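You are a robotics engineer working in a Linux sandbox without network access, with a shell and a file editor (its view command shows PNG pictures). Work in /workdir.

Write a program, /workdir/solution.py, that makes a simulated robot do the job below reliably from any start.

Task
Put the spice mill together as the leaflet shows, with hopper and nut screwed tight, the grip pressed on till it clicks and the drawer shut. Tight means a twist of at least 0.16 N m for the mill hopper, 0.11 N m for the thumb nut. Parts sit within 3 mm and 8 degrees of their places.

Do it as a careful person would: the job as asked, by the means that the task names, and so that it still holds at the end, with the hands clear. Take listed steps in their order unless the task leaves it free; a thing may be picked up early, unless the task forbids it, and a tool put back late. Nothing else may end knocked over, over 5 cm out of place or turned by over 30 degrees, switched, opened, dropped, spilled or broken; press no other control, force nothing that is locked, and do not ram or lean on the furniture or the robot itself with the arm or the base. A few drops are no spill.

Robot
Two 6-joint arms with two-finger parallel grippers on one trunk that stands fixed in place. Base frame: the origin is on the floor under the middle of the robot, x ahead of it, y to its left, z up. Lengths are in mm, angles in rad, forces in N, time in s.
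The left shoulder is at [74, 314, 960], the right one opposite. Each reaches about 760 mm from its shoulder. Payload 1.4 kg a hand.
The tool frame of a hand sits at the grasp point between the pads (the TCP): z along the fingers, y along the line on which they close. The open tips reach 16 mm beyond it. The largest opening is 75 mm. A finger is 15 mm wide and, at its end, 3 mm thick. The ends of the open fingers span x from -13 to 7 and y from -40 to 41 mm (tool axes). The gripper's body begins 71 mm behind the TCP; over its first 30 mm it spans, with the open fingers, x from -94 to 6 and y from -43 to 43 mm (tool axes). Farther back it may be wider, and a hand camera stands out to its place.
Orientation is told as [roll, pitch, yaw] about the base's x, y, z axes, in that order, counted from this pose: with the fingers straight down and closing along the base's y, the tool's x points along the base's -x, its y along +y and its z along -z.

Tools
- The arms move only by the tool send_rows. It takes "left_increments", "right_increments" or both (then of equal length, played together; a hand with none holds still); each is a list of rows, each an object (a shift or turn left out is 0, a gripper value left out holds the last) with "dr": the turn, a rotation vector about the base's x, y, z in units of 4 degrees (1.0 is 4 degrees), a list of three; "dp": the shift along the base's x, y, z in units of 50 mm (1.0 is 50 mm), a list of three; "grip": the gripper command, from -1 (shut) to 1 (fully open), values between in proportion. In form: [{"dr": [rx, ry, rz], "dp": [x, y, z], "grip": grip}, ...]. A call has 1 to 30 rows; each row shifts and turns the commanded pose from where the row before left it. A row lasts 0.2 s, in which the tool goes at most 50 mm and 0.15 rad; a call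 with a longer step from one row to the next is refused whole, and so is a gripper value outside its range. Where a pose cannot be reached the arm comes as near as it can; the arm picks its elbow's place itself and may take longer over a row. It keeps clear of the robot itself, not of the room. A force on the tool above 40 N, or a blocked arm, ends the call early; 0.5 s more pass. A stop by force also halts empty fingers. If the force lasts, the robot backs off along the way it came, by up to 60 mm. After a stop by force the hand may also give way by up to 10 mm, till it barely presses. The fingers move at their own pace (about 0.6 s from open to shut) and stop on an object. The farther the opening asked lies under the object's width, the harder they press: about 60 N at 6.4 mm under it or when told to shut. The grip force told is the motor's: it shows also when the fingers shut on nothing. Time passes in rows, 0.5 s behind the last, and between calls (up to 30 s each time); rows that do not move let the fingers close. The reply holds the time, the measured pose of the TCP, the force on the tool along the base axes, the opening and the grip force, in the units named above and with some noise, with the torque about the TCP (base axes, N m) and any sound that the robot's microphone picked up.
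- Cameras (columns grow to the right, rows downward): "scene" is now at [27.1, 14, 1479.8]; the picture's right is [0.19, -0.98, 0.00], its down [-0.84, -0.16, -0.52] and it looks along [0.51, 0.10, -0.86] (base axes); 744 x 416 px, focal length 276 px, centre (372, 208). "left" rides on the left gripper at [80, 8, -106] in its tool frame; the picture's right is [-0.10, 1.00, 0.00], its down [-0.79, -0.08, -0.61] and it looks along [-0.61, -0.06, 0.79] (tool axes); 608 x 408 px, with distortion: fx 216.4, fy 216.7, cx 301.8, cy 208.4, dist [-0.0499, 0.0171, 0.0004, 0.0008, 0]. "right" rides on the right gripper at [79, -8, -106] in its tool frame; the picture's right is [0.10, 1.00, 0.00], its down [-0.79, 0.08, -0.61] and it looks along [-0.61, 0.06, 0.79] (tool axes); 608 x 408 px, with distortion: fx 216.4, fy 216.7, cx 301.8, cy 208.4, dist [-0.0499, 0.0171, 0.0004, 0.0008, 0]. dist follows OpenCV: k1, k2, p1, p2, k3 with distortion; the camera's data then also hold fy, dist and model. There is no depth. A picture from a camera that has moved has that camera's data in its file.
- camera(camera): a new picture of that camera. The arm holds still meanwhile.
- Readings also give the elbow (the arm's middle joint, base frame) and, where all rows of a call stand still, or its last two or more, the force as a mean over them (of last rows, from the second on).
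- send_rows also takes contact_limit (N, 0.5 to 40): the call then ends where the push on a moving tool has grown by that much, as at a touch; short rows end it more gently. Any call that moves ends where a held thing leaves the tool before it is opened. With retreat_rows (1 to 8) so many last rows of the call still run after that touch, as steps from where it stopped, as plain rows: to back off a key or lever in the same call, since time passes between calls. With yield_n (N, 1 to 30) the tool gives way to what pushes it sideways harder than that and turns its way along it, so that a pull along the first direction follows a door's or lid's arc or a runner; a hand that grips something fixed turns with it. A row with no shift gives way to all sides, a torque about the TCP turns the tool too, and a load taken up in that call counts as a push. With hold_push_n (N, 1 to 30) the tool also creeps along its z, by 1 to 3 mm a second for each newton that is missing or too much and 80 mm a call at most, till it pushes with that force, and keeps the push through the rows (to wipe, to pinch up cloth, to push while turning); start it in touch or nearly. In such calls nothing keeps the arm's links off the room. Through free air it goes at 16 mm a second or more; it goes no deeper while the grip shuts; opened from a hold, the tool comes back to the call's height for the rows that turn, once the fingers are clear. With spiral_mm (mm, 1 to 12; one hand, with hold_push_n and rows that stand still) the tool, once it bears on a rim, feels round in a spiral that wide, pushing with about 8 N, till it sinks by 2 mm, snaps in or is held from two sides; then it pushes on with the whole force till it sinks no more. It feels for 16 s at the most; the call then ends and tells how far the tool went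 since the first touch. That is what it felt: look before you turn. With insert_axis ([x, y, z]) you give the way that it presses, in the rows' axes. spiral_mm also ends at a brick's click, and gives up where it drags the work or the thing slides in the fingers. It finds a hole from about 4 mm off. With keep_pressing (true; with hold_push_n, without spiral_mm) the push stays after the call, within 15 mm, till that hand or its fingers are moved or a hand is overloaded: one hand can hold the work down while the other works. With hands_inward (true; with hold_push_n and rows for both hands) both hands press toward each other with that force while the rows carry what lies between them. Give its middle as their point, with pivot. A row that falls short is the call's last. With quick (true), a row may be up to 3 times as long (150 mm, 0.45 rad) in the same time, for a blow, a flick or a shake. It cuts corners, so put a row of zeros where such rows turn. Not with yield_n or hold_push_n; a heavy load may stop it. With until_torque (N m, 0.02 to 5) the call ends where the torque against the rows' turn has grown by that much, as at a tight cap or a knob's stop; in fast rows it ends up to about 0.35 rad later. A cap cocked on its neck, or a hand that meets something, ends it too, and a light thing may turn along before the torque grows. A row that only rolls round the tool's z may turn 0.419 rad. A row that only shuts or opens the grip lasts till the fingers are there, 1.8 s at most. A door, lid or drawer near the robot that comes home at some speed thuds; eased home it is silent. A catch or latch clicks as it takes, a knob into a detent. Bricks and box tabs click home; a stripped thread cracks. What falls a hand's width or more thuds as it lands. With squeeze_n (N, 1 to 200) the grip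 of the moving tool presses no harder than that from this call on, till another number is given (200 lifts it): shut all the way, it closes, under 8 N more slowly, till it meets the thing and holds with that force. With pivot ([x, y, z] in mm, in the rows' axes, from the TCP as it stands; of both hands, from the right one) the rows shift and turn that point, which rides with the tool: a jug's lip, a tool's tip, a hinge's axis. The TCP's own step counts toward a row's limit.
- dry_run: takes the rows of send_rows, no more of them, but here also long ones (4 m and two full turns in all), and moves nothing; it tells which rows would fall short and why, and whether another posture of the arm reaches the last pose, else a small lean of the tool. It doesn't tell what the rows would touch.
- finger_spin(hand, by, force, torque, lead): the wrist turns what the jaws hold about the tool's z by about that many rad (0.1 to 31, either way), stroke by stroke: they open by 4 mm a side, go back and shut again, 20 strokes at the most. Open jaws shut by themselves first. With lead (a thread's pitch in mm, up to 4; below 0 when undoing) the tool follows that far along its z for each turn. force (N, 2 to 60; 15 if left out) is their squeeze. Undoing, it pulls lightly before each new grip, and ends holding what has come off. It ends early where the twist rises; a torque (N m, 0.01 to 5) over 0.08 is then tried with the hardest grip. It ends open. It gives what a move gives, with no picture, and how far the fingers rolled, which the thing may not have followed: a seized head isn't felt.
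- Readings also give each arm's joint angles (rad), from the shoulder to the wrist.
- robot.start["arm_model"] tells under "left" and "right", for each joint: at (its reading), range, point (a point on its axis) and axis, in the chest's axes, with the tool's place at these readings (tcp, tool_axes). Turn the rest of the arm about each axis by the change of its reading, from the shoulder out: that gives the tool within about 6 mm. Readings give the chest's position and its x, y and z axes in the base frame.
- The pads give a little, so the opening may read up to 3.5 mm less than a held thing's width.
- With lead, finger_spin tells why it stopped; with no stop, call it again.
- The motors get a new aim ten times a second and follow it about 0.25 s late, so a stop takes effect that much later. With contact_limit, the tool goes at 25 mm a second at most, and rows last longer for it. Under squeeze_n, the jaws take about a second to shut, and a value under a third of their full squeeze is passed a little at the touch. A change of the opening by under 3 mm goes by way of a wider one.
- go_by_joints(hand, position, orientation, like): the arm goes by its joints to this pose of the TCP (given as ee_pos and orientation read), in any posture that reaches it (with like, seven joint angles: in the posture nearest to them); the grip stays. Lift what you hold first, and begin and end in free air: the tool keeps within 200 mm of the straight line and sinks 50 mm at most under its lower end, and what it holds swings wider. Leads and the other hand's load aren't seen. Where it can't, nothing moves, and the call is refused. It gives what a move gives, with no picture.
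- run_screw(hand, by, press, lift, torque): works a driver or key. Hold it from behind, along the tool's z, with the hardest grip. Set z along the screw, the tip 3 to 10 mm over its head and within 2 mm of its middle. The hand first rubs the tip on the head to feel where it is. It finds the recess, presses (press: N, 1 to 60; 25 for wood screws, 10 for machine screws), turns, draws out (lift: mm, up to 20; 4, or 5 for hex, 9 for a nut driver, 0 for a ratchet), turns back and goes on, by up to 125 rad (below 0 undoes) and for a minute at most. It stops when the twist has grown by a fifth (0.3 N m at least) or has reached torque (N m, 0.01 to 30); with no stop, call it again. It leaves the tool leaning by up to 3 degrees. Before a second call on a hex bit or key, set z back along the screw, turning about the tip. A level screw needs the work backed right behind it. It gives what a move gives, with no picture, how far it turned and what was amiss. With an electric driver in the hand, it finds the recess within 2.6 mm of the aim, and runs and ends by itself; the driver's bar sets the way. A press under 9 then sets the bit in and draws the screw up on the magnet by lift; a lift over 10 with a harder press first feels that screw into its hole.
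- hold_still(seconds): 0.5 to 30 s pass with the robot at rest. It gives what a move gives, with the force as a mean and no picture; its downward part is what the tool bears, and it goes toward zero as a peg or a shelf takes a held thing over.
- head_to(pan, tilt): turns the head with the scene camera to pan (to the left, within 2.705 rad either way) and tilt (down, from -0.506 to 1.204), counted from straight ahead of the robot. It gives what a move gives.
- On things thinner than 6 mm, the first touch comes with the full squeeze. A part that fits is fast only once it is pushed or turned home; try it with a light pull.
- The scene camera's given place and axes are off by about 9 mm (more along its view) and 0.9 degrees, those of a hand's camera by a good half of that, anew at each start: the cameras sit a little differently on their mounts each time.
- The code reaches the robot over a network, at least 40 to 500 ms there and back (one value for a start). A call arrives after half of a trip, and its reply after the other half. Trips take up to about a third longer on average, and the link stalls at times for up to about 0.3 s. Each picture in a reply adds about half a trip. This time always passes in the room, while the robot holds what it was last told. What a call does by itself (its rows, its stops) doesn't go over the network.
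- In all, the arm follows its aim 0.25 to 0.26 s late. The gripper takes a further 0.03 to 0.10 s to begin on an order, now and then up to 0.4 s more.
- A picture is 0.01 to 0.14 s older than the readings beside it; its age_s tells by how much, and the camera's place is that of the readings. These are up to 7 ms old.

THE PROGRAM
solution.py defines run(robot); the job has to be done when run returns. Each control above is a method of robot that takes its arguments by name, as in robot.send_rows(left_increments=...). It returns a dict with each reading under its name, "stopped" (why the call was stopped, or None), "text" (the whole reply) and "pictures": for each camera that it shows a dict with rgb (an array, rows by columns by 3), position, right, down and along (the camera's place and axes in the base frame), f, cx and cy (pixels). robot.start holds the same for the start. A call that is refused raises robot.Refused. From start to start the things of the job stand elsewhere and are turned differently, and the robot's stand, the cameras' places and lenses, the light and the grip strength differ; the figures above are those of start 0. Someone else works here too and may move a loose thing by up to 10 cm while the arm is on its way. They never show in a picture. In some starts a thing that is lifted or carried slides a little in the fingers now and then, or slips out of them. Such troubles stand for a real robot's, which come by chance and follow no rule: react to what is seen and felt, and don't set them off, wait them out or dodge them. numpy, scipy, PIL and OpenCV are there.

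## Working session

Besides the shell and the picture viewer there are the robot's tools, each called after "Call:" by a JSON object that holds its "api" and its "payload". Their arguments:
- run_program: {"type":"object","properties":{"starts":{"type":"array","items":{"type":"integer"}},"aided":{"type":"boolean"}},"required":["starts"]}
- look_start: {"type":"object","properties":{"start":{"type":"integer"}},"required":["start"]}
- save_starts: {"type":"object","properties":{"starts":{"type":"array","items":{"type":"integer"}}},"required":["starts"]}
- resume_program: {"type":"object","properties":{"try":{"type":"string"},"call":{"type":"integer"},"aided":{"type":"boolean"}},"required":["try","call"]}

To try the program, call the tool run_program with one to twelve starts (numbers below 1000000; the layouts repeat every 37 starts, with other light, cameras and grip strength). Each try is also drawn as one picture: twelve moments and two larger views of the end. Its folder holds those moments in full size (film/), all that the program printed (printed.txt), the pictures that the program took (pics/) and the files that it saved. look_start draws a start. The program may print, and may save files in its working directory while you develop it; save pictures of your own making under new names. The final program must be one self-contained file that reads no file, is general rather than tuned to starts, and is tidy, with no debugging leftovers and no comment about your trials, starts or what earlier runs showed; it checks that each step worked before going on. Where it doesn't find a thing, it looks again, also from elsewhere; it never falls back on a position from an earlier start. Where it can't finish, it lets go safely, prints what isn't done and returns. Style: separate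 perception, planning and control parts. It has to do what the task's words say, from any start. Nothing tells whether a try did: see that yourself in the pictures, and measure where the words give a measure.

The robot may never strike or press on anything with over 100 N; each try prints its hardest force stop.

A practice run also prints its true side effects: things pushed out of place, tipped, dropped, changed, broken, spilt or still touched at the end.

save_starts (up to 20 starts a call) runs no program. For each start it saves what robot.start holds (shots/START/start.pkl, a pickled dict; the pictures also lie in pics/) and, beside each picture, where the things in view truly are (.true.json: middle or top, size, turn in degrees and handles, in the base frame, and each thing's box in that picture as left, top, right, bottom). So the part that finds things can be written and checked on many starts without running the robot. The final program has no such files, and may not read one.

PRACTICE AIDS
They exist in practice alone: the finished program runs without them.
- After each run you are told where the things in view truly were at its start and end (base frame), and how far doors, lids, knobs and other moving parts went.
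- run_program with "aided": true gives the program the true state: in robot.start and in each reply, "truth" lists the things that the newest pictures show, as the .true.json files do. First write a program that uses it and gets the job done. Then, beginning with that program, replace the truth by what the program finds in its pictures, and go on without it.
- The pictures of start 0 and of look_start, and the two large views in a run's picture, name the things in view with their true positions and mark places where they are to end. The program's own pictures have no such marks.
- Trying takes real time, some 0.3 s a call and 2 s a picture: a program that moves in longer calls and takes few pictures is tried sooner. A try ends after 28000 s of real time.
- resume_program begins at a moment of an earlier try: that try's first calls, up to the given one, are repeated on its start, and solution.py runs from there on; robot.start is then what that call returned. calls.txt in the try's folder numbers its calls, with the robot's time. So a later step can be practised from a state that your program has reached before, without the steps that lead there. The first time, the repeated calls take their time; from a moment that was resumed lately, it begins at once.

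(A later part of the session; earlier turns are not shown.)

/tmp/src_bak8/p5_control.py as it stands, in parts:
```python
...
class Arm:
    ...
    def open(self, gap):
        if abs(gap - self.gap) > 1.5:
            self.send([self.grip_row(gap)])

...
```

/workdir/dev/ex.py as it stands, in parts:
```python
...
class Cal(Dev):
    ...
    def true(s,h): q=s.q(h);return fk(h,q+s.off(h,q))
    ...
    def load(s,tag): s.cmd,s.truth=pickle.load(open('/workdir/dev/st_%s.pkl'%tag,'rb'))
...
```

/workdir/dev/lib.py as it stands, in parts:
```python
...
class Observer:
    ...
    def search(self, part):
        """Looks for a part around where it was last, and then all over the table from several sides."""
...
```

View /workdir/v/b.png

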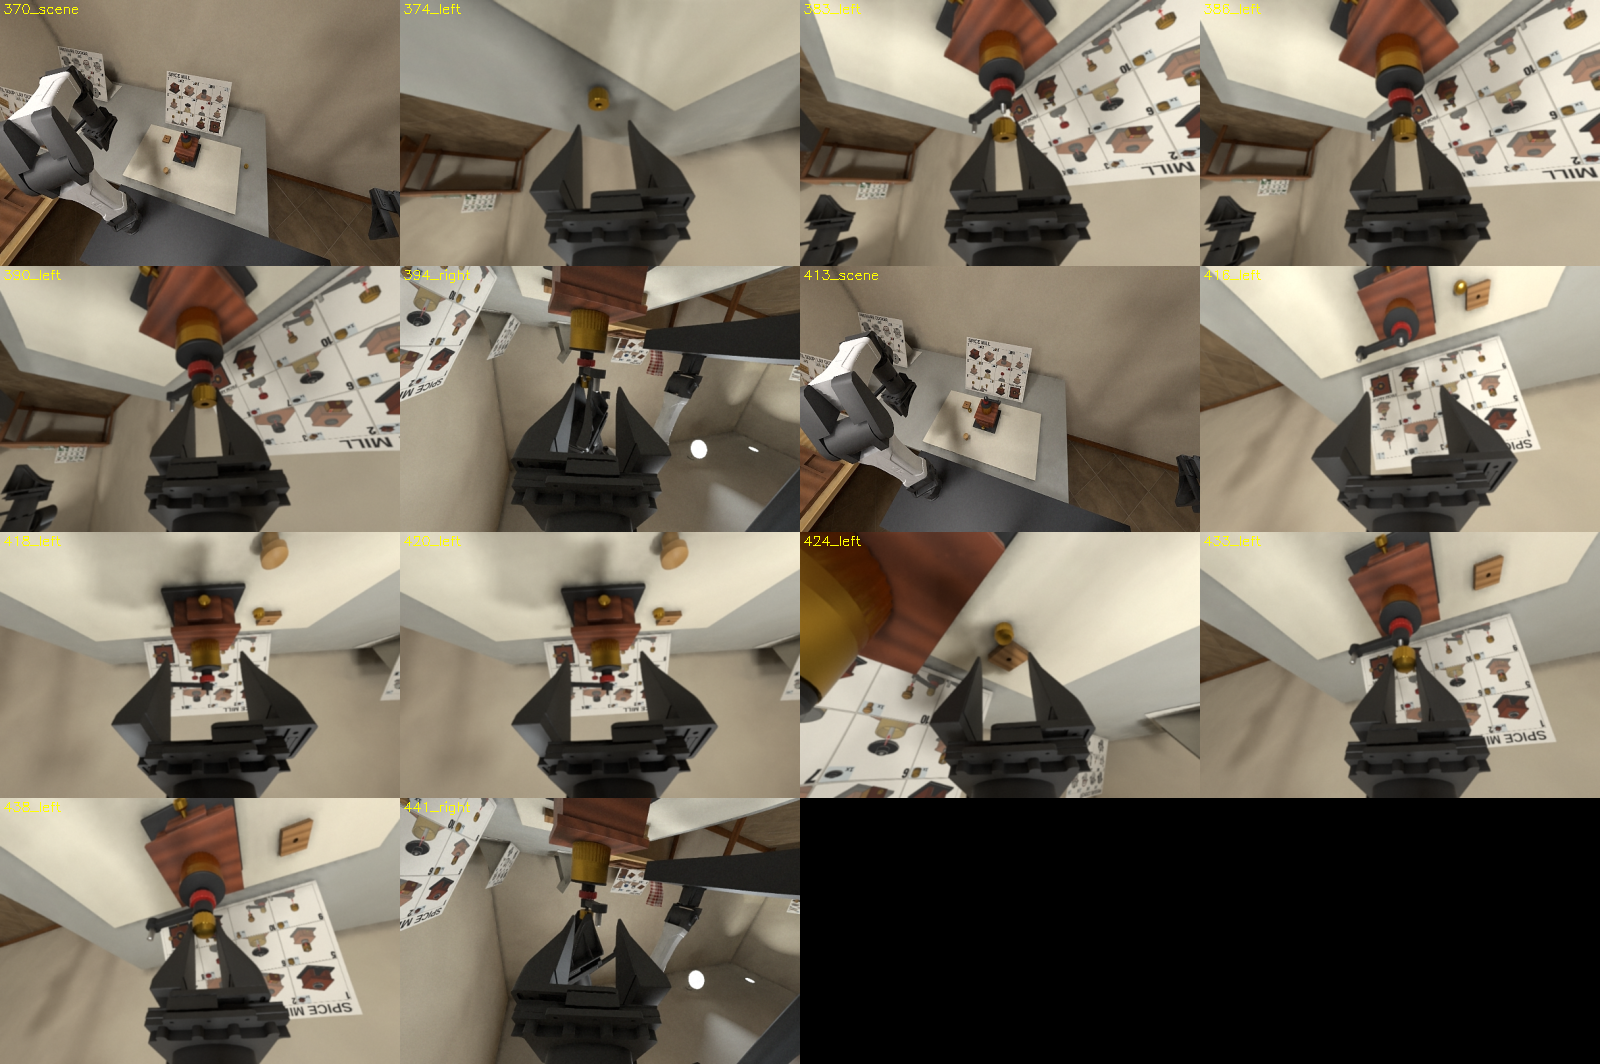

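View /workdir/v/a.png

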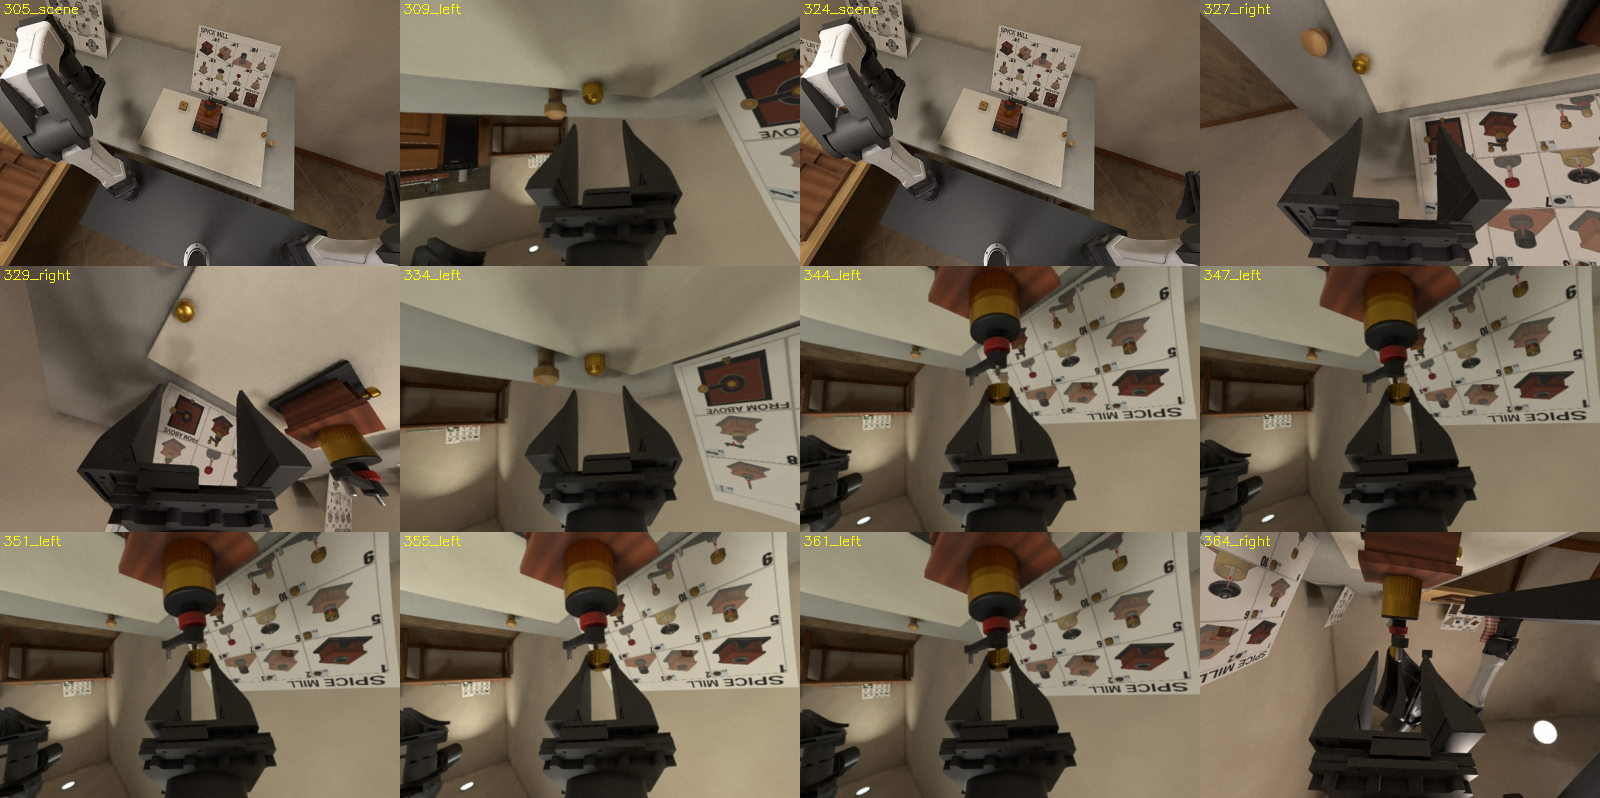

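```bash
cd /workdir && grep -n "def right_way_up" -A28 src/p3_perception.py; grep -n "def sharpened" -A14 src/p3_perception.py; grep -n "def rated" -B2 -A22 src/p3_perception.py; grep -n "NUT\b" -A4 src/p2_models.py | head -40; grep -n "def ways_to_lie" -A30 src/*.py; ls -d runs/*start{17,54,91,128,165,202,239,276,313,350,387} shots/17 2>/dev/null
```

```text
270:def right_way_up(view, part, fit, others):
271-    """A tube has the same outline both ways up, so its inner edges have to decide; for a crank on
272-    its side, the pale pin has to."""
273-    if part not in (ring, hopper) and not (part is crank and fit.frame[2, 2] < 0.5):
274-        return fit
275-    flip = pose(2 * (CRANK_ARM if part is crank else part.shape.middle)[2] * Z, about(0, np.pi))
276-    same, reverse = (refine([(view, part.shape, others)], frame, spread(1, 0.01), (2, 1.3, 0.9, 0.8))
277-                     for frame in (fit.frame, fit.frame @ flip))
278-    if reverse.support < max(max(fit.support, same.support) + 0.045, 0.6):
279-        return fit
280-    return rated(replace(fit, frame=reverse.frame, support=reverse.support), view, part.shape, others)
281-
282-
283-def standing(shape, rotation, eye, ray, floor):
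284-    """The pose with this rotation that stands on the floor and has its middle on the ray."""
285-    height = floor + ((shape.middle - shape.corners) @ rotation[2]).max()
286-    return pose(eye + ray * (height - eye[2]) / min(ray[2], -0.05) - rotation @ shape.middle, rotation)
287-
288-
289-def board_edge(board, point):
290-    """How far a point lies outside the board's nearest edge, and that edge's outward direction."""
291-    local = apply(inv(board), point)[:2]
292-    beyond = abs(local) - BOARD.high[:2]
293-    axis = beyond.argmax()
294-    return beyond[axis], board[:3, axis] * np.sign(local[axis])
295-
296-
297-def ways_to_lie(part, board, point):
298-    """Rotations in which a part may lie here: with the floor, the play in its tilt, and odds."""
345:def sharpened(view, shape, fit, others):
346-    """From close by a thing's size tells its range, and the camera's height needn't be trusted."""
347-    prior = spread(12, (fit.play, fit.play, 0.2))
348-    fits = [refine([(view, shape, others)], fit.frame, prior, widths, fit.floor, 4)
349-            for widths in ((1.3, 0.9, 0.8), (4, 3, 2, 1.3, 0.9, 0.8))]
350-    return max((rated(replace(fit, frame=new.frame, support=new.support), view, shape, others) for new in fits),
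351-               key=lambda fit: fit.score)
352-
353-
354-def detect(view, shape, ways, region, others, count):
355-    """Searches a region for a thing; `ways(point)` says how it may lie there."""
356-    eye, guesses = view.frame[:3, 3], []
357-    for point in blobs(view, shape, region, others, count):
358-        window, ray, here = Window(view, shape, point, others), unit(point - eye), []
359-        for rotation, floor, play, odds in ways(point):
260-
261-
262:def rated(fit, view, shape, others):
263-    """The fit with its score, in which edges and colours count alike.  Bare steel has so little
264-    colour that its edges count for more."""
265-    share = 0.2 if shape.colour == STEEL else 0.5
266-    fit.score = fit.odds * fit.support ** (1 - share) * overlap(view, shape, fit.frame, others) ** share
267-    return fit
268-
269-
270-def right_way_up(view, part, fit, others):
271-    """A tube has the same outline both ways up, so its inner edges have to decide; for a crank on
272-    its side, the pale pin has to."""
273-    if part not in (ring, hopper) and not (part is crank and fit.frame[2, 2] < 0.5):
274-        return fit
275-    flip = pose(2 * (CRANK_ARM if part is crank else part.shape.middle)[2] * Z, about(0, np.pi))
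276-    same, reverse = (refine([(view, part.shape, others)], frame, spread(1, 0.01), (2, 1.3, 0.9, 0.8))
277-                     for frame in (fit.frame, fit.frame @ flip))
278-    if reverse.support < max(max(fit.support, same.support) + 0.045, 0.6):
279-        return fit
280-    return rated(replace(fit, frame=reverse.frame, support=reverse.support), view, part.shape, others)
281-
282-
283-def standing(shape, rotation, eye, ray, floor):
284-    """The pose with this rotation that stands on the floor and has its middle on the ray."""
54:NUT = Shape(Lathe([(3.5, 0), (12, 0), (12, 13.3), (9.2, 18.5), (0, 21.3), (0, 10), (3.5, 10)], BRASS))
55-GRIP = Shape(Lathe([(4, 0), (8.9, 0), (8.9, 20), (14, 24), (14, 34), (8.3, 39), (0, 39), (0, 18),
56-                    (4, 18)], BEECH))
57-
58-
--
123:nut = Part("thumb nut", NUT, pose(170 * Z), 12, (Hold((0, 0, 10), 23.2, 11),), (SIDE, HEAD),
124-           thread=Thread(6.35, 1.0, 0.23, 0.07))
125-grip = Part("grip", GRIP, pose([CRANK_REACH, 0, 164]), 20, (Hold((0, 0, 29), 28, 7),), (1.36, HEAD))
126-KNOB = tuple(Hold((0, -24 - 5 * abs(skew), 22.6), 18, 11, tuple(np.add(ACROSS, skew)), 2 * abs(skew))
127-             for skew in (0, -0.3, 0.3))
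src/p3_perception.py:297:def ways_to_lie(part, board, point):
src/p3_perception.py-298-    """Rotations in which a part may lie here: with the floor, the play in its tilt, and odds."""
src/p3_perception.py-299-    beyond, outward = board_edge(board, point)
src/p3_perception.py-300-    yaws = np.arange(24) * np.pi / 12
src/p3_perception.py-301-    upright = [np.eye(3)] if part.is_round else list(about(2, yaws))
src/p3_perception.py-302-    floor = BOARD_TOP if beyond < 0 else TABLE_TOP
src/p3_perception.py-303-    ways = [(rotation, floor, 0.004, 1.0) for rotation in upright]
src/p3_perception.py-304-    if part is spindle:
src/p3_perception.py-305-        in_block = norm((point - (board @ BLOCK_ON_BOARD)[:3, 3])[:2]) < 60
src/p3_perception.py-306-        ways = [(np.eye(3), floor + BLOCK_FLOOR, 0.03, 1.0 if in_block else 0.85)]
src/p3_perception.py-307-    rolled = [about(2, yaw) @ about(0, roll) for roll in part.rolls
src/p3_perception.py-308-              for yaw in (yaws[:1] if part.is_round and roll == HEAD else yaws[::2])]
src/p3_perception.py-309-    ways += [(rotation, floor, 0.04, 0.93) for rotation in rolled]
src/p3_perception.py-310-    if -8 < beyond < part.shape.radius and part is not spindle:
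src/p3_perception.py-311-        tilts = (0.2, 0.45, 0.75) + part.rolls[:part.is_round] if part is not drawer else (0.18,)
src/p3_perception.py-312-        ways += [(rot(tilt * np.cross(Z, outward)) @ rotation, TABLE_TOP, 0.12, 0.96)
src/p3_perception.py-313-                 for tilt in tilts for rotation in upright]
src/p3_perception.py-314-        ways += [(rotation, TABLE_TOP + BOARD_TOP - floor, 0.004, 0.98) for rotation in upright]
src/p3_perception.py-315-    if abs(beyond) < part.shape.radius and part in (crank, spindle, grip):
src/p3_perception.py-316-        ways += [(rot(0.15 * np.cross(Z, outward)) @ rotation, TABLE_TOP, 0.12, 0.93) for rotation in rolled]
src/p3_perception.py-317-    return ways
src/p3_perception.py-318-
src/p3_perception.py-319-
src/p3_perception.py-320-def blobs(view, shape, region, others, count):
src/p3_perception.py-321-    """Places in a region (frame, lowest and highest x and y) where the thing's main colour
src/p3_perception.py-322-    gathers in about the thing's size."""
src/p3_perception.py-323-    frame, low, high = region
src/p3_perception.py-324-    cell, height = max(3.0, shape.radius / 8), shape.middle[2] - 3
src/p3_perception.py-325-    grid = np.mgrid[low[0]:high[0]:cell, low[1]:high[1]:cell, height:height + 1][..., 0]
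src/p3_perception.py-326-    grid = apply(frame, np.moveaxis(grid, 0, -1))
src/p3_perception.py-327-    points = apply(inv(view.frame), grid)
runs/025_start54
runs/028_start91
runs/029_start128
runs/037_start313
runs/041_start387
shots/17
```

```bash
cd /workdir && sed -n 1,330p src/p3_perception.py
```

```text
# ======================================================================================
# Perception
# ======================================================================================

# Each material's colour relative to the board: log brightness, redness and blueness,
# then the spread of these three.
PALETTE = {
    CREAM: (-0.05, 0.00, 0.00, 0.20, 0.025, 0.030),
    SLATE: (-0.33, -0.015, 0.03, 0.20, 0.025, 0.030),
    BLACK: (-1.55, -0.01, 0.06, 0.36, 0.040, 0.055),
    REDWOOD: (-1.15, 0.50, -0.25, 0.33, 0.070, 0.075),
    BEECH: (-0.70, 0.22, -0.34, 0.33, 0.050, 0.085),
    BRASS: (-1.05, 0.26, -1.00, 0.45, 0.085, 0.300),
    RED: (-1.10, 0.95, -0.07, 0.30, 0.190, 0.060),
    IRON: (-1.00, 0.01, -0.015, 0.28, 0.028, 0.038),
    STEEL: (-0.55, 0.02, -0.01, 0.20, 0.032, 0.038),
}


def colour_features(rgb, white):
    logs = np.log(rgb / white + 0.03)
    return np.stack([logs.mean(-1), logs[..., 0] - logs[..., 1], logs[..., 2] - logs[..., 1]], -1)


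def camera_frame(picture):
    axes = np.array([picture["right"], picture["down"], picture["along"]], float).T
    return pose(picture["position"], Rotation.from_matrix(axes).as_matrix())


class View:
    """A picture, the pose it was taken from, and the parts of the robot that stand in it."""

    def __init__(self, picture):
        self.rgb = np.asarray(picture["rgb"], np.float32)
        self.given = self.frame = camera_frame(picture)
        self.focal = np.array([picture["f"], picture.get("fy", picture["f"])])
        self.centre = np.array([picture["cx"], picture["cy"]])
        self.lens = np.array(picture.get("dist", np.zeros(5)), float)
        self.own_hand, self.balls = [], np.zeros((0, 4))
        self.white = self.likeness = self.plain = None

    def seen_from(self, frame):
        other = copy.copy(self)
        other.frame = frame
        return other

    def project(self, points):
        """Pixels of points in the camera's frame."""
        x, y = np.moveaxis(points[..., :2] / np.maximum(points[..., 2:], 1e-3), -1, 0)
        k1, k2, p1, p2, _ = self.lens
        r = x * x + y * y
        gain = 1 + r * (k1 + k2 * r)
        return self.centre + self.focal * np.stack([x * gain + 2 * p1 * x * y + p2 * (r + 2 * x * x),
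                                                    y * gain + 2 * p2 * x * y + p1 * (r + 2 * y * y)], -1)

    def rays(self, pixels):
        matrix = np.array([[self.focal[0], 0, self.centre[0]], [0, self.focal[1], self.centre[1]], Z])
        flat = cv2.undistortPoints(pixels.reshape(-1, 1, 2).astype(float), matrix, self.lens)[:, 0]
        return unit(np.c_[flat, np.ones(len(flat))])

    def inside(self, pixels, border=3):
        return ((pixels > border) & (pixels < np.array(self.rgb.shape[1::-1]) - 1 - border)).all(-1)

    def cast(self, things, rays):
        back = inv(self.frame)
        return cast([(shape, back @ frame) for shape, frame in things] + self.own_hand, rays)

    def open_to(self, points, others):
        """Which points, in the camera's frame, are in the picture with nothing before them."""
        seen = self.inside(self.project(points))
        rays, ranges = unit(points[seen]), norm(points[seen], axis=-1)
        clear = self.cast(others, rays)[0] > ranges
        for *centre, radius in self.balls:
            along = rays @ centre
            clear &= (np.dot(centre, centre) - along ** 2 > radius ** 2) | (along < 0) | (along > ranges)
        seen[seen] = clear
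        return seen

    def free_for(self, shape, points, others):
        """Which points are open to view and not before something of this shape's colours."""
        flat = points.reshape(-1, 3)
        behind = np.isin(self.cast(others, unit(flat))[2], shape.materials)
        return (self.open_to(flat, others) & ~behind).reshape(points.shape[:-1])

    @staticmethod
    def sample(image, pixels, method=cv2.INTER_LINEAR):
        grid = pixels.astype(np.float32).reshape(len(pixels), -1, 2)
        values = cv2.remap(image, grid, None, method, borderMode=cv2.BORDER_REPLICATE)
        return values.reshape(pixels.shape[:-1] + image.shape[2:])

    def balance(self, board, usual=None):
        """Takes the board as white, and rates every pixel's likeness to each material."""
        grid = np.mgrid[-160:161:10, -310:311:10, 0:1].reshape(3, -1).T
        points = apply(inv(self.frame) @ board, grid)
        pixels = self.project(points[self.open_to(points, [])])
        self.white = usual
        if len(pixels) > 150 or usual is None:
            colours = self.sample(self.rgb, pixels) if len(pixels) else self.rgb.reshape(-1, 3)
            ranked = colours[np.argsort(colours.sum(1))]
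            self.white = np.median(ranked[len(ranked) * 6 // 10:], axis=0)
        features = colour_features(cv2.GaussianBlur(self.rgb, (0, 0), 0.6), self.white)
        odds = np.full((len(PALETTE) + 1,) + features.shape[:2], 0.3, np.float32)
        for material, row in PALETTE.items():
            mean, spread = np.float32(row).reshape(2, 3)
            odds[material] = (1 + (((features - mean) / spread) ** 2).sum(-1) / 5) ** -4 / spread.prod()
        self.likeness = like = odds / odds.max(0)
        like[BLACK], like[IRON] = np.maximum(like[[BLACK, IRON]], 0.45 * like[[IRON, BLACK]])
        like[BRASS] = np.maximum(like[BRASS], 0.35 * like[BEECH])
        self.plain = like[[CREAM, SLATE, STEEL]].max(0)


def spread(shift, turn, axes=np.eye(3), lever=(0, 0, 0)):
    """Covariance of a step: shifts and turns along these axes, the turns about a point that
    lies `lever` short of the thing's middle."""
    mixing = np.kron(np.eye(2), axes)
    mixing[:3, 3:] = np.cross(axes.T, lever).T
    return mixing * np.r_[shift * np.ones(3), turn * np.ones(3)] ** 2 @ mixing.T


def apparent(material, facing, rays):
    """The red lacquer shows no colour of its own where it is seen at a flat angle."""
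    return np.where((material == RED) & (abs((facing * rays).sum(-1)) < 0.3), UNKNOWN, material)


def outline(view, shape, frame, others):
    """Visible edge points of a thing: places in the camera's frame, pixels, normals in the
    picture, and the materials on both sides."""
    relative = inv(view.frame) @ frame
    pixel = norm(apply(relative, shape.middle)) / view.focal[0]
    spacing = max(2.5 * pixel, shape.radius / 25)
    edges = [edge for solid in shape.solids for edge in solid.edges(inv(relative)[:3, 3], spacing)]
    points = apply(relative, np.vstack([edge[0] for edge in edges]))
    tangents = np.vstack([edge[1] for edge in edges]) @ relative[:3, :3].T
    things = [(shape, frame)] + others
    seen = view.open_to(points - 0.4 * unit(points), things)
    points, pixels = points[seen], view.project(points[seen])
    if not len(points):
        return points, pixels, pixels, np.zeros((2, 0), int)
    normals = unit(view.project(points + 0.1 * tangents[seen]) - pixels)[:, ::-1] * [1, -1]
    rays = view.rays(np.vstack([pixels - 0.8 * normals, pixels + 0.8 * normals]))
    depth, facing, material, owner, rays = (side.reshape(2, -1, *side.shape[1:])
                                            for side in (*view.cast(things, rays), rays))
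    depth = np.minimum(depth, 1e6)
    real = ((material[0] != material[1]) | ((facing[0] * facing[1]).sum(1) < 0.8)
            | (abs(depth[0] - depth[1]) > 4 + 3 * pixel)) & (owner == 0).any(0)
    real &= ~((owner > 0) & (depth < norm(points, axis=1) + 1)).any(0)
    real &= (owner[0] == owner[1]) | (material[0] != material[1])
    return points[real], pixels[real], normals[real], apparent(material, facing, rays)[:, real]


def edge_peaks(view, pixels, normals, materials, reach):
    """Along each normal: where the picture has edges, and how well each suits the materials."""
    steps = np.arange(-reach - 3, reach + 3.01, 0.5)
    line = pixels[:, None] + steps[:, None] * normals[:, None]
    aside = normals[:, None, ::-1] * [1, -1]
    profile = sum(view.sample(view.rgb, line + k * aside, cv2.INTER_CUBIC) for k in (-1, 0, 1)) / 3
    profile = ndimage.gaussian_filter1d(profile, 1.0, axis=1)
    slope = norm(profile[:, 2:] - profile[:, :-2], axis=2) / np.sqrt(3)
    before, here, after = slope[:, 3:-5], slope[:, 4:-4], slope[:, 5:-3]
    strength = (here / (0.04 * profile[:, 5:-5].mean(2) + 2.5)) ** 2
    weight = np.where((here > before) & (here >= after), strength / (1 + strength), 0)
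    weight *= np.minimum(1, 2 * here / (here.max(1, keepdims=True) + 1e-6))
    width, height = np.array(view.rgb.shape[1::-1]) - 1
    columns, rows = np.moveaxis(np.clip(line.round().astype(int), 0, [width, height]), -1, 0)
    for material, part in zip(materials, (np.s_[:, 1:-9], np.s_[:, 9:-1])):
        like = view.likeness[material[:, None], rows, columns][part]
        weight *= np.where(material[:, None] == UNKNOWN, 1, 0.3 + 0.7 * like)
    finer = 0.25 * (before - after) / np.minimum(before - 2 * here + after, -1e-6)
    return steps[5:-5] + np.clip(finer, -0.5, 0.5), weight


@dataclass
class Fit:
    """A thing's pose; `support` is the share of its edges that the pictures bear out."""
    frame: np.ndarray
    support: float = 0.0
    information: np.ndarray = None
    score: float = 0.0
    floor: float = None
    play: float = 0.0
    odds: float = 1.0


def refine(sights, frame, covariance, widths=(3, 2, 1.3, 0.9, 0.8), floor=None, give=1.4):
    """Draws a pose onto the edges in the pictures.  `sights` are (view, shape, other things);
    the pose keeps to its prior covariance and, if given, within about `give` of the floor height."""
    start, prior, body = frame, np.linalg.inv(covariance + 1e-9 * np.eye(6)), sights[0][1]
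    support, information = 0.0, np.zeros((6, 6))
    for width in widths:
        middle, found = apply(frame, body.middle), []
        for view, shape, others in sights:
            points, pixels, normals, materials = outline(view, shape, frame, others)
            if len(points):
                slope = np.stack([((view.project(points + 0.01 * axis) - pixels) * normals).sum(1)
                                  for axis in view.frame[:3, :3]], 1) / 0.01
                found.append((np.c_[slope, np.cross(apply(view.frame, points) - middle, slope)],
                              *edge_peaks(view, pixels, normals, materials, int(2.5 * width + 1.5))))
        if sum(len(rows) for rows, _, _ in found) < 8:
            return Fit(frame, 0.0, np.zeros((6, 6)))
        rows, offsets, weights = (np.vstack(column) for column in zip(*found))
        held, pull = prior.copy(), -prior @ step_between(start, frame, apply(start, body.middle))
        if floor is not None:
            held[2, 2] += give ** -2
            pull[2] += give ** -2 * (floor - apply(frame, body.corners)[:, 2].min())
        step = np.zeros(6)
        for _ in range(6):
            near = weights * np.exp(-0.5 * ((offsets - (rows @ step)[:, None]) / width) ** 2)
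            total = near.sum(1) + 1e-9
            trust = total / (total + 0.12)
            weighted = rows.T * trust / (3 * width ** 2)
            information = weighted @ rows
            step = np.linalg.solve(information + held, weighted @ ((near * offsets).sum(1) / total) + pull)
        frame, support = stepped(frame, step, middle), trust.mean()
    return Fit(frame, support, information)


class Window:
    """A small upright picture cut out around a point, to be matched with drawings of a thing."""
    HALF, SLIDE = 20, 13

    def __init__(self, view, shape, point, others, slide=SLIDE):
        self.view, self.shape, self.slide = view, shape, slide
        self.point = apply(inv(view.frame), point)
        self.cell = shape.radius / (self.HALF - 3)
        axes = rot(swing(Z, unit(self.point)))
        down, right = np.mgrid[-self.HALF - slide:self.HALF + slide + 1,
                               -self.HALF - slide:self.HALF + slide + 1] * self.cell
        self.grid = self.point + right[..., None] * axes[:, 0] + down[..., None] * axes[:, 1]
        pixels = view.project(self.grid)
        self.like = {m: view.sample(view.likeness[m], pixels) for m in shape.materials}
        self.clear = view.free_for(shape, self.grid, others).astype(np.float32)
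        foreign = 1 - view.sample(view.plain, pixels)
        self.any = np.max([*self.like.values(), 0.5 * foreign], axis=0) * self.clear

    def match(self, frame):
        """Overlap of the thing's drawing with its colours, and the pose slid to the best one."""
        size, inner = 2 * self.HALF + 1, slice(self.slide, self.slide + 2 * self.HALF + 1)
        rays = unit(self.grid[inner, inner].reshape(-1, 3))
        _, facing, material, _ = cast([(self.shape, inv(self.view.frame) @ frame)], rays)
        drawn = apparent(material, facing, rays).reshape(size, size)
        body = (material > 0).astype(np.float32).reshape(size, size)
        band = cv2.dilate(body, np.ones((7, 7), np.uint8)) - body

        def summed(image, mask):
            return cv2.matchTemplate(image, mask.astype(np.float32), cv2.TM_CCORR)

        inside = sum(summed(like * self.clear, drawn == m) for m, like in self.like.items())
        area = 0.8 * summed(self.clear, drawn > 0) + 0.2 * (drawn > 0).sum()
        shares = inside / (area + summed(self.any, band) + 1)
        row, column = np.unravel_index(shares.argmax(), shares.shape)
        ray = unit(self.view.frame[:3, :3] @ self.grid[row + self.HALF, column + self.HALF])
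        return shares[row, column], ray


def overlap(view, shape, frame, others, slide=1):
    """How well the picture's colours bear out a thing at this pose."""
    return max(Window(view, shape, apply(frame, shape.middle), others, slide).match(frame)[0], 0)


def rated(fit, view, shape, others):
    """The fit with its score, in which edges and colours count alike.  Bare steel has so little
    colour that its edges count for more."""
    share = 0.2 if shape.colour == STEEL else 0.5
    fit.score = fit.odds * fit.support ** (1 - share) * overlap(view, shape, fit.frame, others) ** share
    return fit


def right_way_up(view, part, fit, others):
    """A tube has the same outline both ways up, so its inner edges have to decide; for a crank on
    its side, the pale pin has to."""
    if part not in (ring, hopper) and not (part is crank and fit.frame[2, 2] < 0.5):
        return fit
    flip = pose(2 * (CRANK_ARM if part is crank else part.shape.middle)[2] * Z, about(0, np.pi))
    same, reverse = (refine([(view, part.shape, others)], frame, spread(1, 0.01), (2, 1.3, 0.9, 0.8))
                     for frame in (fit.frame, fit.frame @ flip))
    if reverse.support < max(max(fit.support, same.support) + 0.045, 0.6):
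        return fit
    return rated(replace(fit, frame=reverse.frame, support=reverse.support), view, part.shape, others)


def standing(shape, rotation, eye, ray, floor):
    """The pose with this rotation that stands on the floor and has its middle on the ray."""
    height = floor + ((shape.middle - shape.corners) @ rotation[2]).max()
    return pose(eye + ray * (height - eye[2]) / min(ray[2], -0.05) - rotation @ shape.middle, rotation)


def board_edge(board, point):
    """How far a point lies outside the board's nearest edge, and that edge's outward direction."""
    local = apply(inv(board), point)[:2]
    beyond = abs(local) - BOARD.high[:2]
    axis = beyond.argmax()
    return beyond[axis], board[:3, axis] * np.sign(local[axis])


def ways_to_lie(part, board, point):
    """Rotations in which a part may lie here: with the floor, the play in its tilt, and odds."""
    beyond, outward = board_edge(board, point)
    yaws = np.arange(24) * np.pi / 12
    upright = [np.eye(3)] if part.is_round else list(about(2, yaws))
    floor = BOARD_TOP if beyond < 0 else TABLE_TOP
    ways = [(rotation, floor, 0.004, 1.0) for rotation in upright]
    if part is spindle:
        in_block = norm((point - (board @ BLOCK_ON_BOARD)[:3, 3])[:2]) < 60
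        ways = [(np.eye(3), floor + BLOCK_FLOOR, 0.03, 1.0 if in_block else 0.85)]
    rolled = [about(2, yaw) @ about(0, roll) for roll in part.rolls
              for yaw in (yaws[:1] if part.is_round and roll == HEAD else yaws[::2])]
    ways += [(rotation, floor, 0.04, 0.93) for rotation in rolled]
    if -8 < beyond < part.shape.radius and part is not spindle:
        tilts = (0.2, 0.45, 0.75) + part.rolls[:part.is_round] if part is not drawer else (0.18,)
        ways += [(rot(tilt * np.cross(Z, outward)) @ rotation, TABLE_TOP, 0.12, 0.96)
                 for tilt in tilts for rotation in upright]
        ways += [(rotation, TABLE_TOP + BOARD_TOP - floor, 0.004, 0.98) for rotation in upright]
    if abs(beyond) < part.shape.radius and part in (crank, spindle, grip):
        ways += [(rot(0.15 * np.cross(Z, outward)) @ rotation, TABLE_TOP, 0.12, 0.93) for rotation in rolled]
    return ways


def blobs(view, shape, region, others, count):
    """Places in a region (frame, lowest and highest x and y) where the thing's main colour
    gathers in about the thing's size."""
    frame, low, high = region
    cell, height = max(3.0, shape.radius / 8), shape.middle[2] - 3
    grid = np.mgrid[low[0]:high[0]:cell, low[1]:high[1]:cell, height:height + 1][..., 0]
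    grid = apply(frame, np.moveaxis(grid, 0, -1))
    points = apply(inv(view.frame), grid)
    clear, pixels = view.free_for(shape, points, others), view.project(points)
    like = view.sample(view.likeness[shape.colour], pixels) * clear
    size = 0.4 * np.prod(shape.high - shape.low) ** (1 / 3) / cell
```

```bash
cd /workdir && python3 - <<'E'
import json,glob
for f in sorted(glob.glob('shots/*/pics/000_scene.true.json'),key=lambda f:int(f.split('/')[1])):
    t=json.load(open(f))
    t=t if isinstance(t,list) else t.get('things',t)
    for x in t:
        if x['name']=='thumb nut' and (x.get('tilt',0)>10 or f.split('/')[1]=='17'): print(f,x)
E
for r in 025_start54 028_start91 029_start128 037_start313 041_start387; do echo $r; grep "thumb nut" runs/$r/log.txt | grep -E "find|close|RIVAL" | head -3 | cut -c1-170; done
python3 - <<'E'
import cv2,numpy as np,glob
R='/workdir/runs/044_start1053/pics/'
def crop(n,x,y,s,k=6):
    im=cv2.imread(R+n);return cv2.resize(im[y-s:y+s,x-s:x+s],(480,480),interpolation=cv2.INTER_CUBIC)
ims=[crop('374_left.png',301,150,40),crop('383_left.png',311,197,40),crop('424_left.png',310,160,40),crop('433_left.png',310,197,40)]
cv2.imwrite('/workdir/v/a.png',np.hstack(ims))
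print([f.split('/')[-1] for f in sorted(glob.glob(R+'*.png'))][:40])
E
```

```text
shots/17/pics/000_scene.true.json {'name': 'thumb nut', 'centre': [458.0, -149.0, 750.0], 'size': [24.0, 23.0, 21.0], 'yaw': 5.0, 'tilt': 180, 'foot_top_z': [740.0, 761.0], 'box': [489, 230, 499, 240]}
shots/23/pics/000_scene.true.json {'name': 'thumb nut', 'centre': [432.0, -172.0, 751.0], 'size': [24.0, 23.0, 21.0], 'yaw': -179.0, 'tilt': 90, 'foot_top_z': [740.0, 763.0], 'box': [486, 253, 495, 262]}
shots/31/pics/000_scene.true.json {'name': 'thumb nut', 'centre': [422.0, -211.0, 751.0], 'size': [24.0, 23.0, 21.0], 'yaw': -33.0, 'tilt': 90, 'foot_top_z': [740.0, 763.0]}
025_start54
028_start91
029_start128
1   97s c44 #15 find thumb nut 0.75 (0.70) at [ 464. -147.  750.] tilt 0 |true err [ 1.  -3.6  0.4] tilt 180
1  722s c441 #71 close thumb nut 0.00 (0.10) at [ 463. -145.  751.] tilt 0 |true err [30.1 68.5 -1.4] tilt 11
1  735s c446 #73 find thumb nut 0.74 (0.72) at [ 432. -212.  750.] tilt 0 |true err [-3.4 -3.3 -0.2] tilt 0
037_start313
1  109s c44 #15 find thumb nut 0.74 (0.71) at [ 468. -145.  750.] tilt 0 |true err [ 1.  -3.5  0.3] tilt 180
1  673s c303 #54 close thumb nut 0.74 (0.69) at [ 468. -151.  757.] tilt 0 |true err [ 1.  -9.3  6.7] tilt 180
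1  796s c376 #70 find thumb nut 0.87 (0.87) at [363. 430. 762.] tilt 0 |true err [0.8 1.4 0.4] tilt 0
041_start387
1  101s c43 #15 find thumb nut 0.71 (0.66) at [ 466. -148.  750.] tilt 0 |true err [ 0.3 -4.3  0.3] tilt 180
1  732s c378 #66 close thumb nut 0.71 (0.66) at [ 465. -154.  756.] tilt 0 |true err [ -1.  -10.5   6.5] tilt 180
1  760s c392 #69 find thumb nut 0.77 (0.81) at [489. -93. 761.] tilt 179 |true err [-1.4 -4.7 -0.7] tilt 180
['000_left.png', '000_right.png', '000_scene.png', '004_scene.png', '007_left.png', '011_left.png', '015_left.png', '020_left.png', '024_left.png', '029_right.png', '033_right.png', '037_right.png', '039_right.png', '043_right.png', '047_left.png', '050_left.png', '054_right.png', '056_right.png', '059_scene.png', '060_scene.png', '063_left.png', '075_left.png', '082_scene.png', '085_left.png', '094_left.png', '101_scene.png', '105_left.png', '113_left.png', '116_left.png', '127_left.png', '139_left.png', '153_left.png', '164_scene.png', '167_left.png', '176_left.png', '180_left.png', '183_scene.png', '187_left.png', '200_left.png', '205_left.png']grep: runs/025_start54/log.txt: No such file or directory
```

View /workdir/v/a.png

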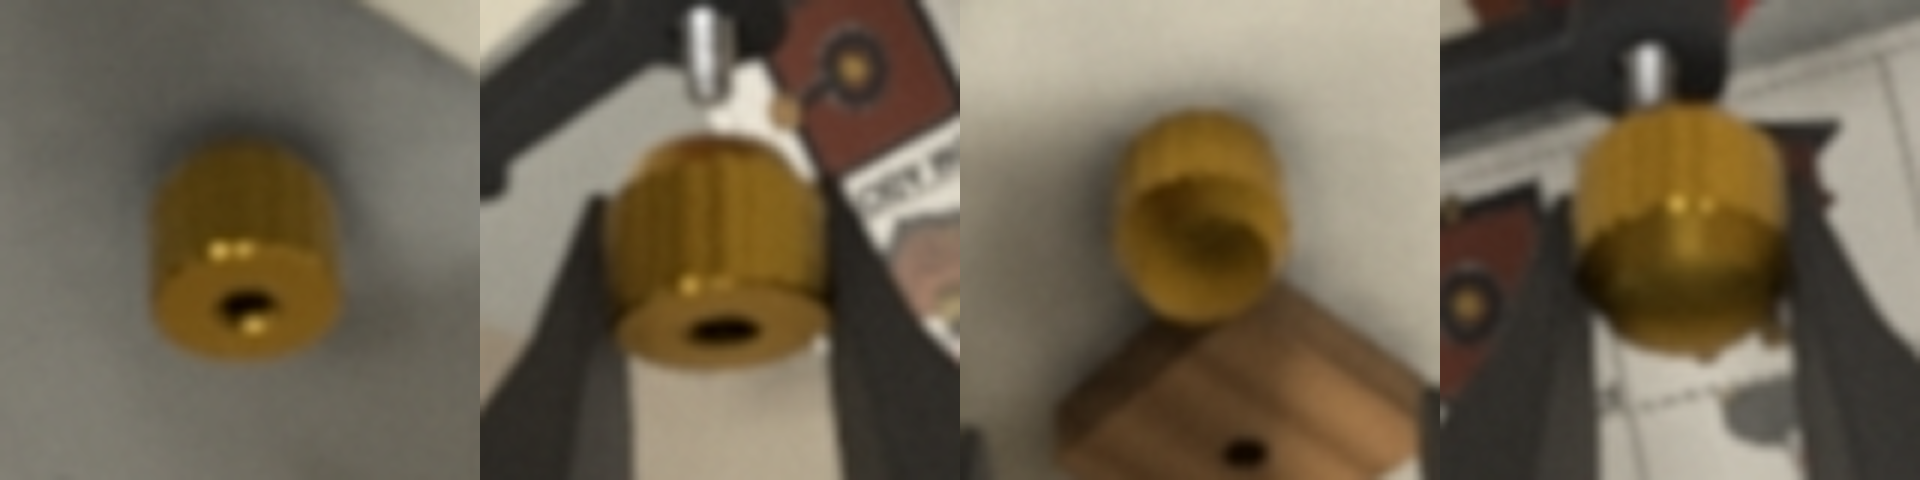

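```bash
cd /workdir && python3 - <<'E'
import json,glob,re
for f in sorted(glob.glob('shots/*/pics/000_scene.true.json'),key=lambda f:int(f.split('/')[1])):
    t=json.load(open(f))
    t=t if isinstance(t,list) else t.get('things',t)
    s=[(x['name'],x['tilt']) for x in t if x.get('tilt',0)>25 and 'leaflet' not in x['name']]
    if s: print(f.split('/')[1],s)
print()
for f in sorted(glob.glob('runs/0[234]*/log.txt')):
    L=open(f).read().splitlines()
    for i,l in enumerate(L):
        m=re.search(r'(close|RIVAL) (.*?) ([\d.]+) \(.*tilt (\d+) \|true err .* tilt (\d+)',l)
        if m and float(m[3])>0.45 and abs(int(m[4])-int(m[5]))>35 and not ('RIVAL' in L[min(i+1,len(L)-1)] and m[1]=='close'):
            print(f.split('/')[1],l[2:150],'FLIPPED' in ''.join(L[i+1:i+3]))
        m=re.search(r'held .*true err .* tilt (\d+).* own tilt ([\d.]+)',l)
        if m and abs(int(m[1])-float(m[2]))>35: print(f.split('/')[1],'HELD',l[2:30],l[-60:])
E
```

```text
6 [('thrust collar', 33)]
7 [('thrust collar', 43)]
9 [('ring burr', 26)]
10 [('crank grip', 78)]
14 [('thrust collar', 90), ('crank grip', 78)]
15 [('crank grip', 78)]
16 [('ring burr', 30)]
17 [('thumb nut', 180)]
23 [('thumb nut', 90)]
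24 [('thrust collar', 37)]
25 [('mill crank', 38)]
31 [('thrust collar', 90), ('thumb nut', 90)]
33 [('mill crank', 44)]
35 [('thrust collar', 47)]

028_start105  204s c98 #24 RIVAL ring burr 0.65 (0.68) at [508. 468. 763.] tilt 99 |true err [-45.2 -14.6  11. ] tilt 0 False
028_start105  223s c106 #28 RIVAL ring burr 0.65 (0.69) at [511. 468. 761.] tilt 99 |true err [-42.5 -14.7   8.9] tilt 0 False
028_start77  157s c66 #21 RIVAL drawer 0.54 (0.41) at [ 269. -552.  762.] tilt 0 |true err [  59.3 -642.7  -50.9] tilt 63 dyaw 130.8 False
028_start85  564s c305 #56 close thumb nut 0.53 (0.43) at [489. -54. 763.] tilt 0 |true err [-4.1  3.5 -1.2] tilt 146 False
028_start85  602s c324 #63 RIVAL thumb nut 0.61 (0.52) at [487. -49. 762.] tilt 0 |true err [-6.1  8.6 -1.5] tilt 146 False
028_start85  653s c358 #69 RIVAL thumb nut 0.70 (0.65) at [ 515. -107.  763.] tilt 0 |true err [ 0.2  4.  -0.5] tilt 107 False
028_start85  666s c363 #71 close thumb nut 0.69 (0.64) at [ 521. -106.  762.] tilt 0 |true err [ 5.7  5.  -1.7] tilt 107 False
028_start99 HELD  453s c260 #65 held 0.88 [-1  -0.5 -0.5] |true err [ 0.9 -0.8  4.1] tilt 179 own tilt 0.1
028_start99 HELD  459s c266 #66 held 0.85 [-0 0.3 -0.6 -0.9] |true err [0.4 1.2 4.4] tilt 179 own tilt 0.9
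028_start99  740s c363 #68 close hopper 0.62 (0.63) at [581.  -2. 857.] tilt 1 |true err [-0.6  0.9  3.4] tilt 178 False
028_start99 HELD  933s c419 #69 held 0.84 [-2   0.5 -0.6] |true err [-2.2  1.4  5.5] tilt 178 own tilt 2.8
028_start99  952s c428 #71 RIVAL hopper 0.63 (0.61) at [444. -14. 780.] tilt 90 |true err [-2.4 -4.5  3. ] tilt 180 False
028_start99  967s c434 #73 RIVAL hopper 0.71 (0.65) at [446. -11. 779.] tilt 0 |true err [-0.2 -1.   1.8] tilt 180 False
028_start99  979s c438 #75 close hopper 0.79 (0.74) at [444. -10. 780.] tilt 1 |true err [-2.5 -0.3  3.3] tilt 180 False
028_start99 HELD  991s c447 #76 held 0.88 [0.  -0.7 -2.4] |true err [ 2.  -1.8  3.4] tilt 179 own tilt 0.8
028_start99 HELD 1000s c456 #77 held 0.79 [-0   1.3  0.3] |true err [-0.8  0.6  1.8] tilt 180 own tilt 0.3
033_start164  230s c107 #27 RIVAL ring burr 0.50 (0.48) at [261. 385. 764.] tilt 105 |true err [-75.8 -46.8   3.7] tilt 30 False
034_start213 HELD  832s c430 #61 held 0.49 [ 0 -10.2  -0.2] |true err [ 8.5 -5.5 -6.3] tilt 77 own tilt 1.1
034_start213 HELD  836s c435 #62 held 0.61 [-0 -20.3   0.5] |true err [ 9.9 -6.  -3. ] tilt 85 own tilt 2.2
034_start213 HELD  841s c440 #63 held 0.62 [-0 -24.3  -0.7] |true err [ 9.5 -5.9 -1.9] tilt 78 own tilt 2.1
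034_start213 HELD  848s c445 #64 held 0.67 [ 0 1.  1.8 0.3] |true err [ 4.6 -9.1 -7.4] tilt 94 own tilt 6.9
035_start236 HELD  469s c234 #41 held 0.82 [ 1   0.3 -2.3] |true err [-0.8  0.6 -1.2] tilt 178 own tilt 0.4
036_start261  701s c362 #66 RIVAL thumb nut 0.83 (0.80) at [ 380. -147.  764.] tilt 0 |true err [-0.7  1.9  1. ] tilt 90 False
036_start261  714s c367 #68 close thumb nut 0.75 (0.69) at [ 379. -158.  766.] tilt 0 |true err [-2.1 -9.2  2.7] tilt 90 False
036_start261 HELD  727s c376 #69 held 0.79 [-0 -17.3  -0.1] |true err [ 5.1 -8.8  4. ] tilt 91 own tilt 1.0
036_start261 HELD  733s c380 #70 held 0.83 [-0 2  2.3 -0.1] |true err [ 4.9 -5.3 -0.7] tilt 91 own tilt 0.5
036_start261  751s c389 #72 close thumb nut 0.75 (0.74) at [466.  46. 762.] tilt 0 |true err [ 5.5  2.5 -1.2] tilt 90 False
036_start261 HELD  764s c399 #73 held 0.78 [ 0 .2  -0. ] |true err [  4.5 -11.5   2.8] tilt 90 own tilt 1.0
036_start261 HELD  771s c403 #74 held 0.81 [-1 3 -5.3  0. ] |true err [ 0.8 -5.7  1.3] tilt 89 own tilt 2.1
036_start285  890s c424 #67 RIVAL grip 0.56 (0.55) at [150. 578. 752.] tilt 79 |true err [-237.9  417.8  -94.8] tilt 0 False
037_start313  673s c303 #54 close thumb nut 0.74 (0.69) at [ 468. -151.  757.] tilt 0 |true err [ 1.  -9.3  6.7] tilt 180 False
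037_start313 HELD  690s c313 #55 held 0.75 [ 0 12.6   0. ] |true err [ 7.5 -0.4  4.3] tilt 179 own tilt 1.3
037_start313 HELD  693s c316 #56 held 0.78 [ 1 15.2  -0.1] |true err [ 9.3 -0.8  2.9] tilt 176 own tilt 0.8
037_start313 HELD  699s c321 #57 held 0.79 [ 1 15.5  -0.1] |true err [ 9.1 -1.5  3.7] tilt 176 own tilt 0.5
037_start313 HELD  705s c326 #58 held 0.77 [ 0 15.7   0.1] |true err [10.8 -1.3  3.2] tilt 175 own tilt 0.8
037_start313 HELD  710s c330 #59 held 0.80 [ 0 15.5  -2.1] |true err [11.1 -0.8  2.6] tilt 174 own tilt 1.8
037_start313 HELD  712s c332 #60 held 0.79 [ 0 18.1  -0.1] |true err [10.7 -0.6  3.8] tilt 174 own tilt 1.4
037_start313 HELD  714s c334 #61 held 0.78 [-0 15.8   0.2] |true err [10.8 -2.2  4.5] tilt 175 own tilt 0.4
037_start313 HELD  719s c338 #62 held 0.77 [-0   0.5 -0.4] |true err [11.3 -0.6  3.1] tilt 175 own tilt 0.6
037_start313 HELD  723s c342 #63 held 0.76 [-0 16.6   0.1] |true err [10.8 -1.5  2.8] tilt 175 own tilt 0.8
037_start313 HELD  729s c347 #64 held 0.80 [0. 17.8  -2.4] |true err [10.9 -0.8  3.4] tilt 174 own tilt 1.6
037_start313 HELD  734s c351 #65 held 0.75 [-0 17.3  -2.1] |true err [11.  -1.6  3.2] tilt 176 own tilt 0.3
041_start387  732s c378 #66 close thumb nut 0.71 (0.66) at [ 465. -154.  756.] tilt 0 |true err [ -1.  -10.5   6.5] tilt 180 False
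043_start408  173s c66 #21 close thumb nut 0.77 (0.69) at [333. 188. 766.] tilt 0 |true err [ 1.  -1.2  4. ] tilt 180 False
043_start410  535s c260 #66 close thumb nut 0.68 (0.62) at [ 390. -258.  752.] tilt 0 |true err [-0.3  1.6  2.2] tilt 180 False
```

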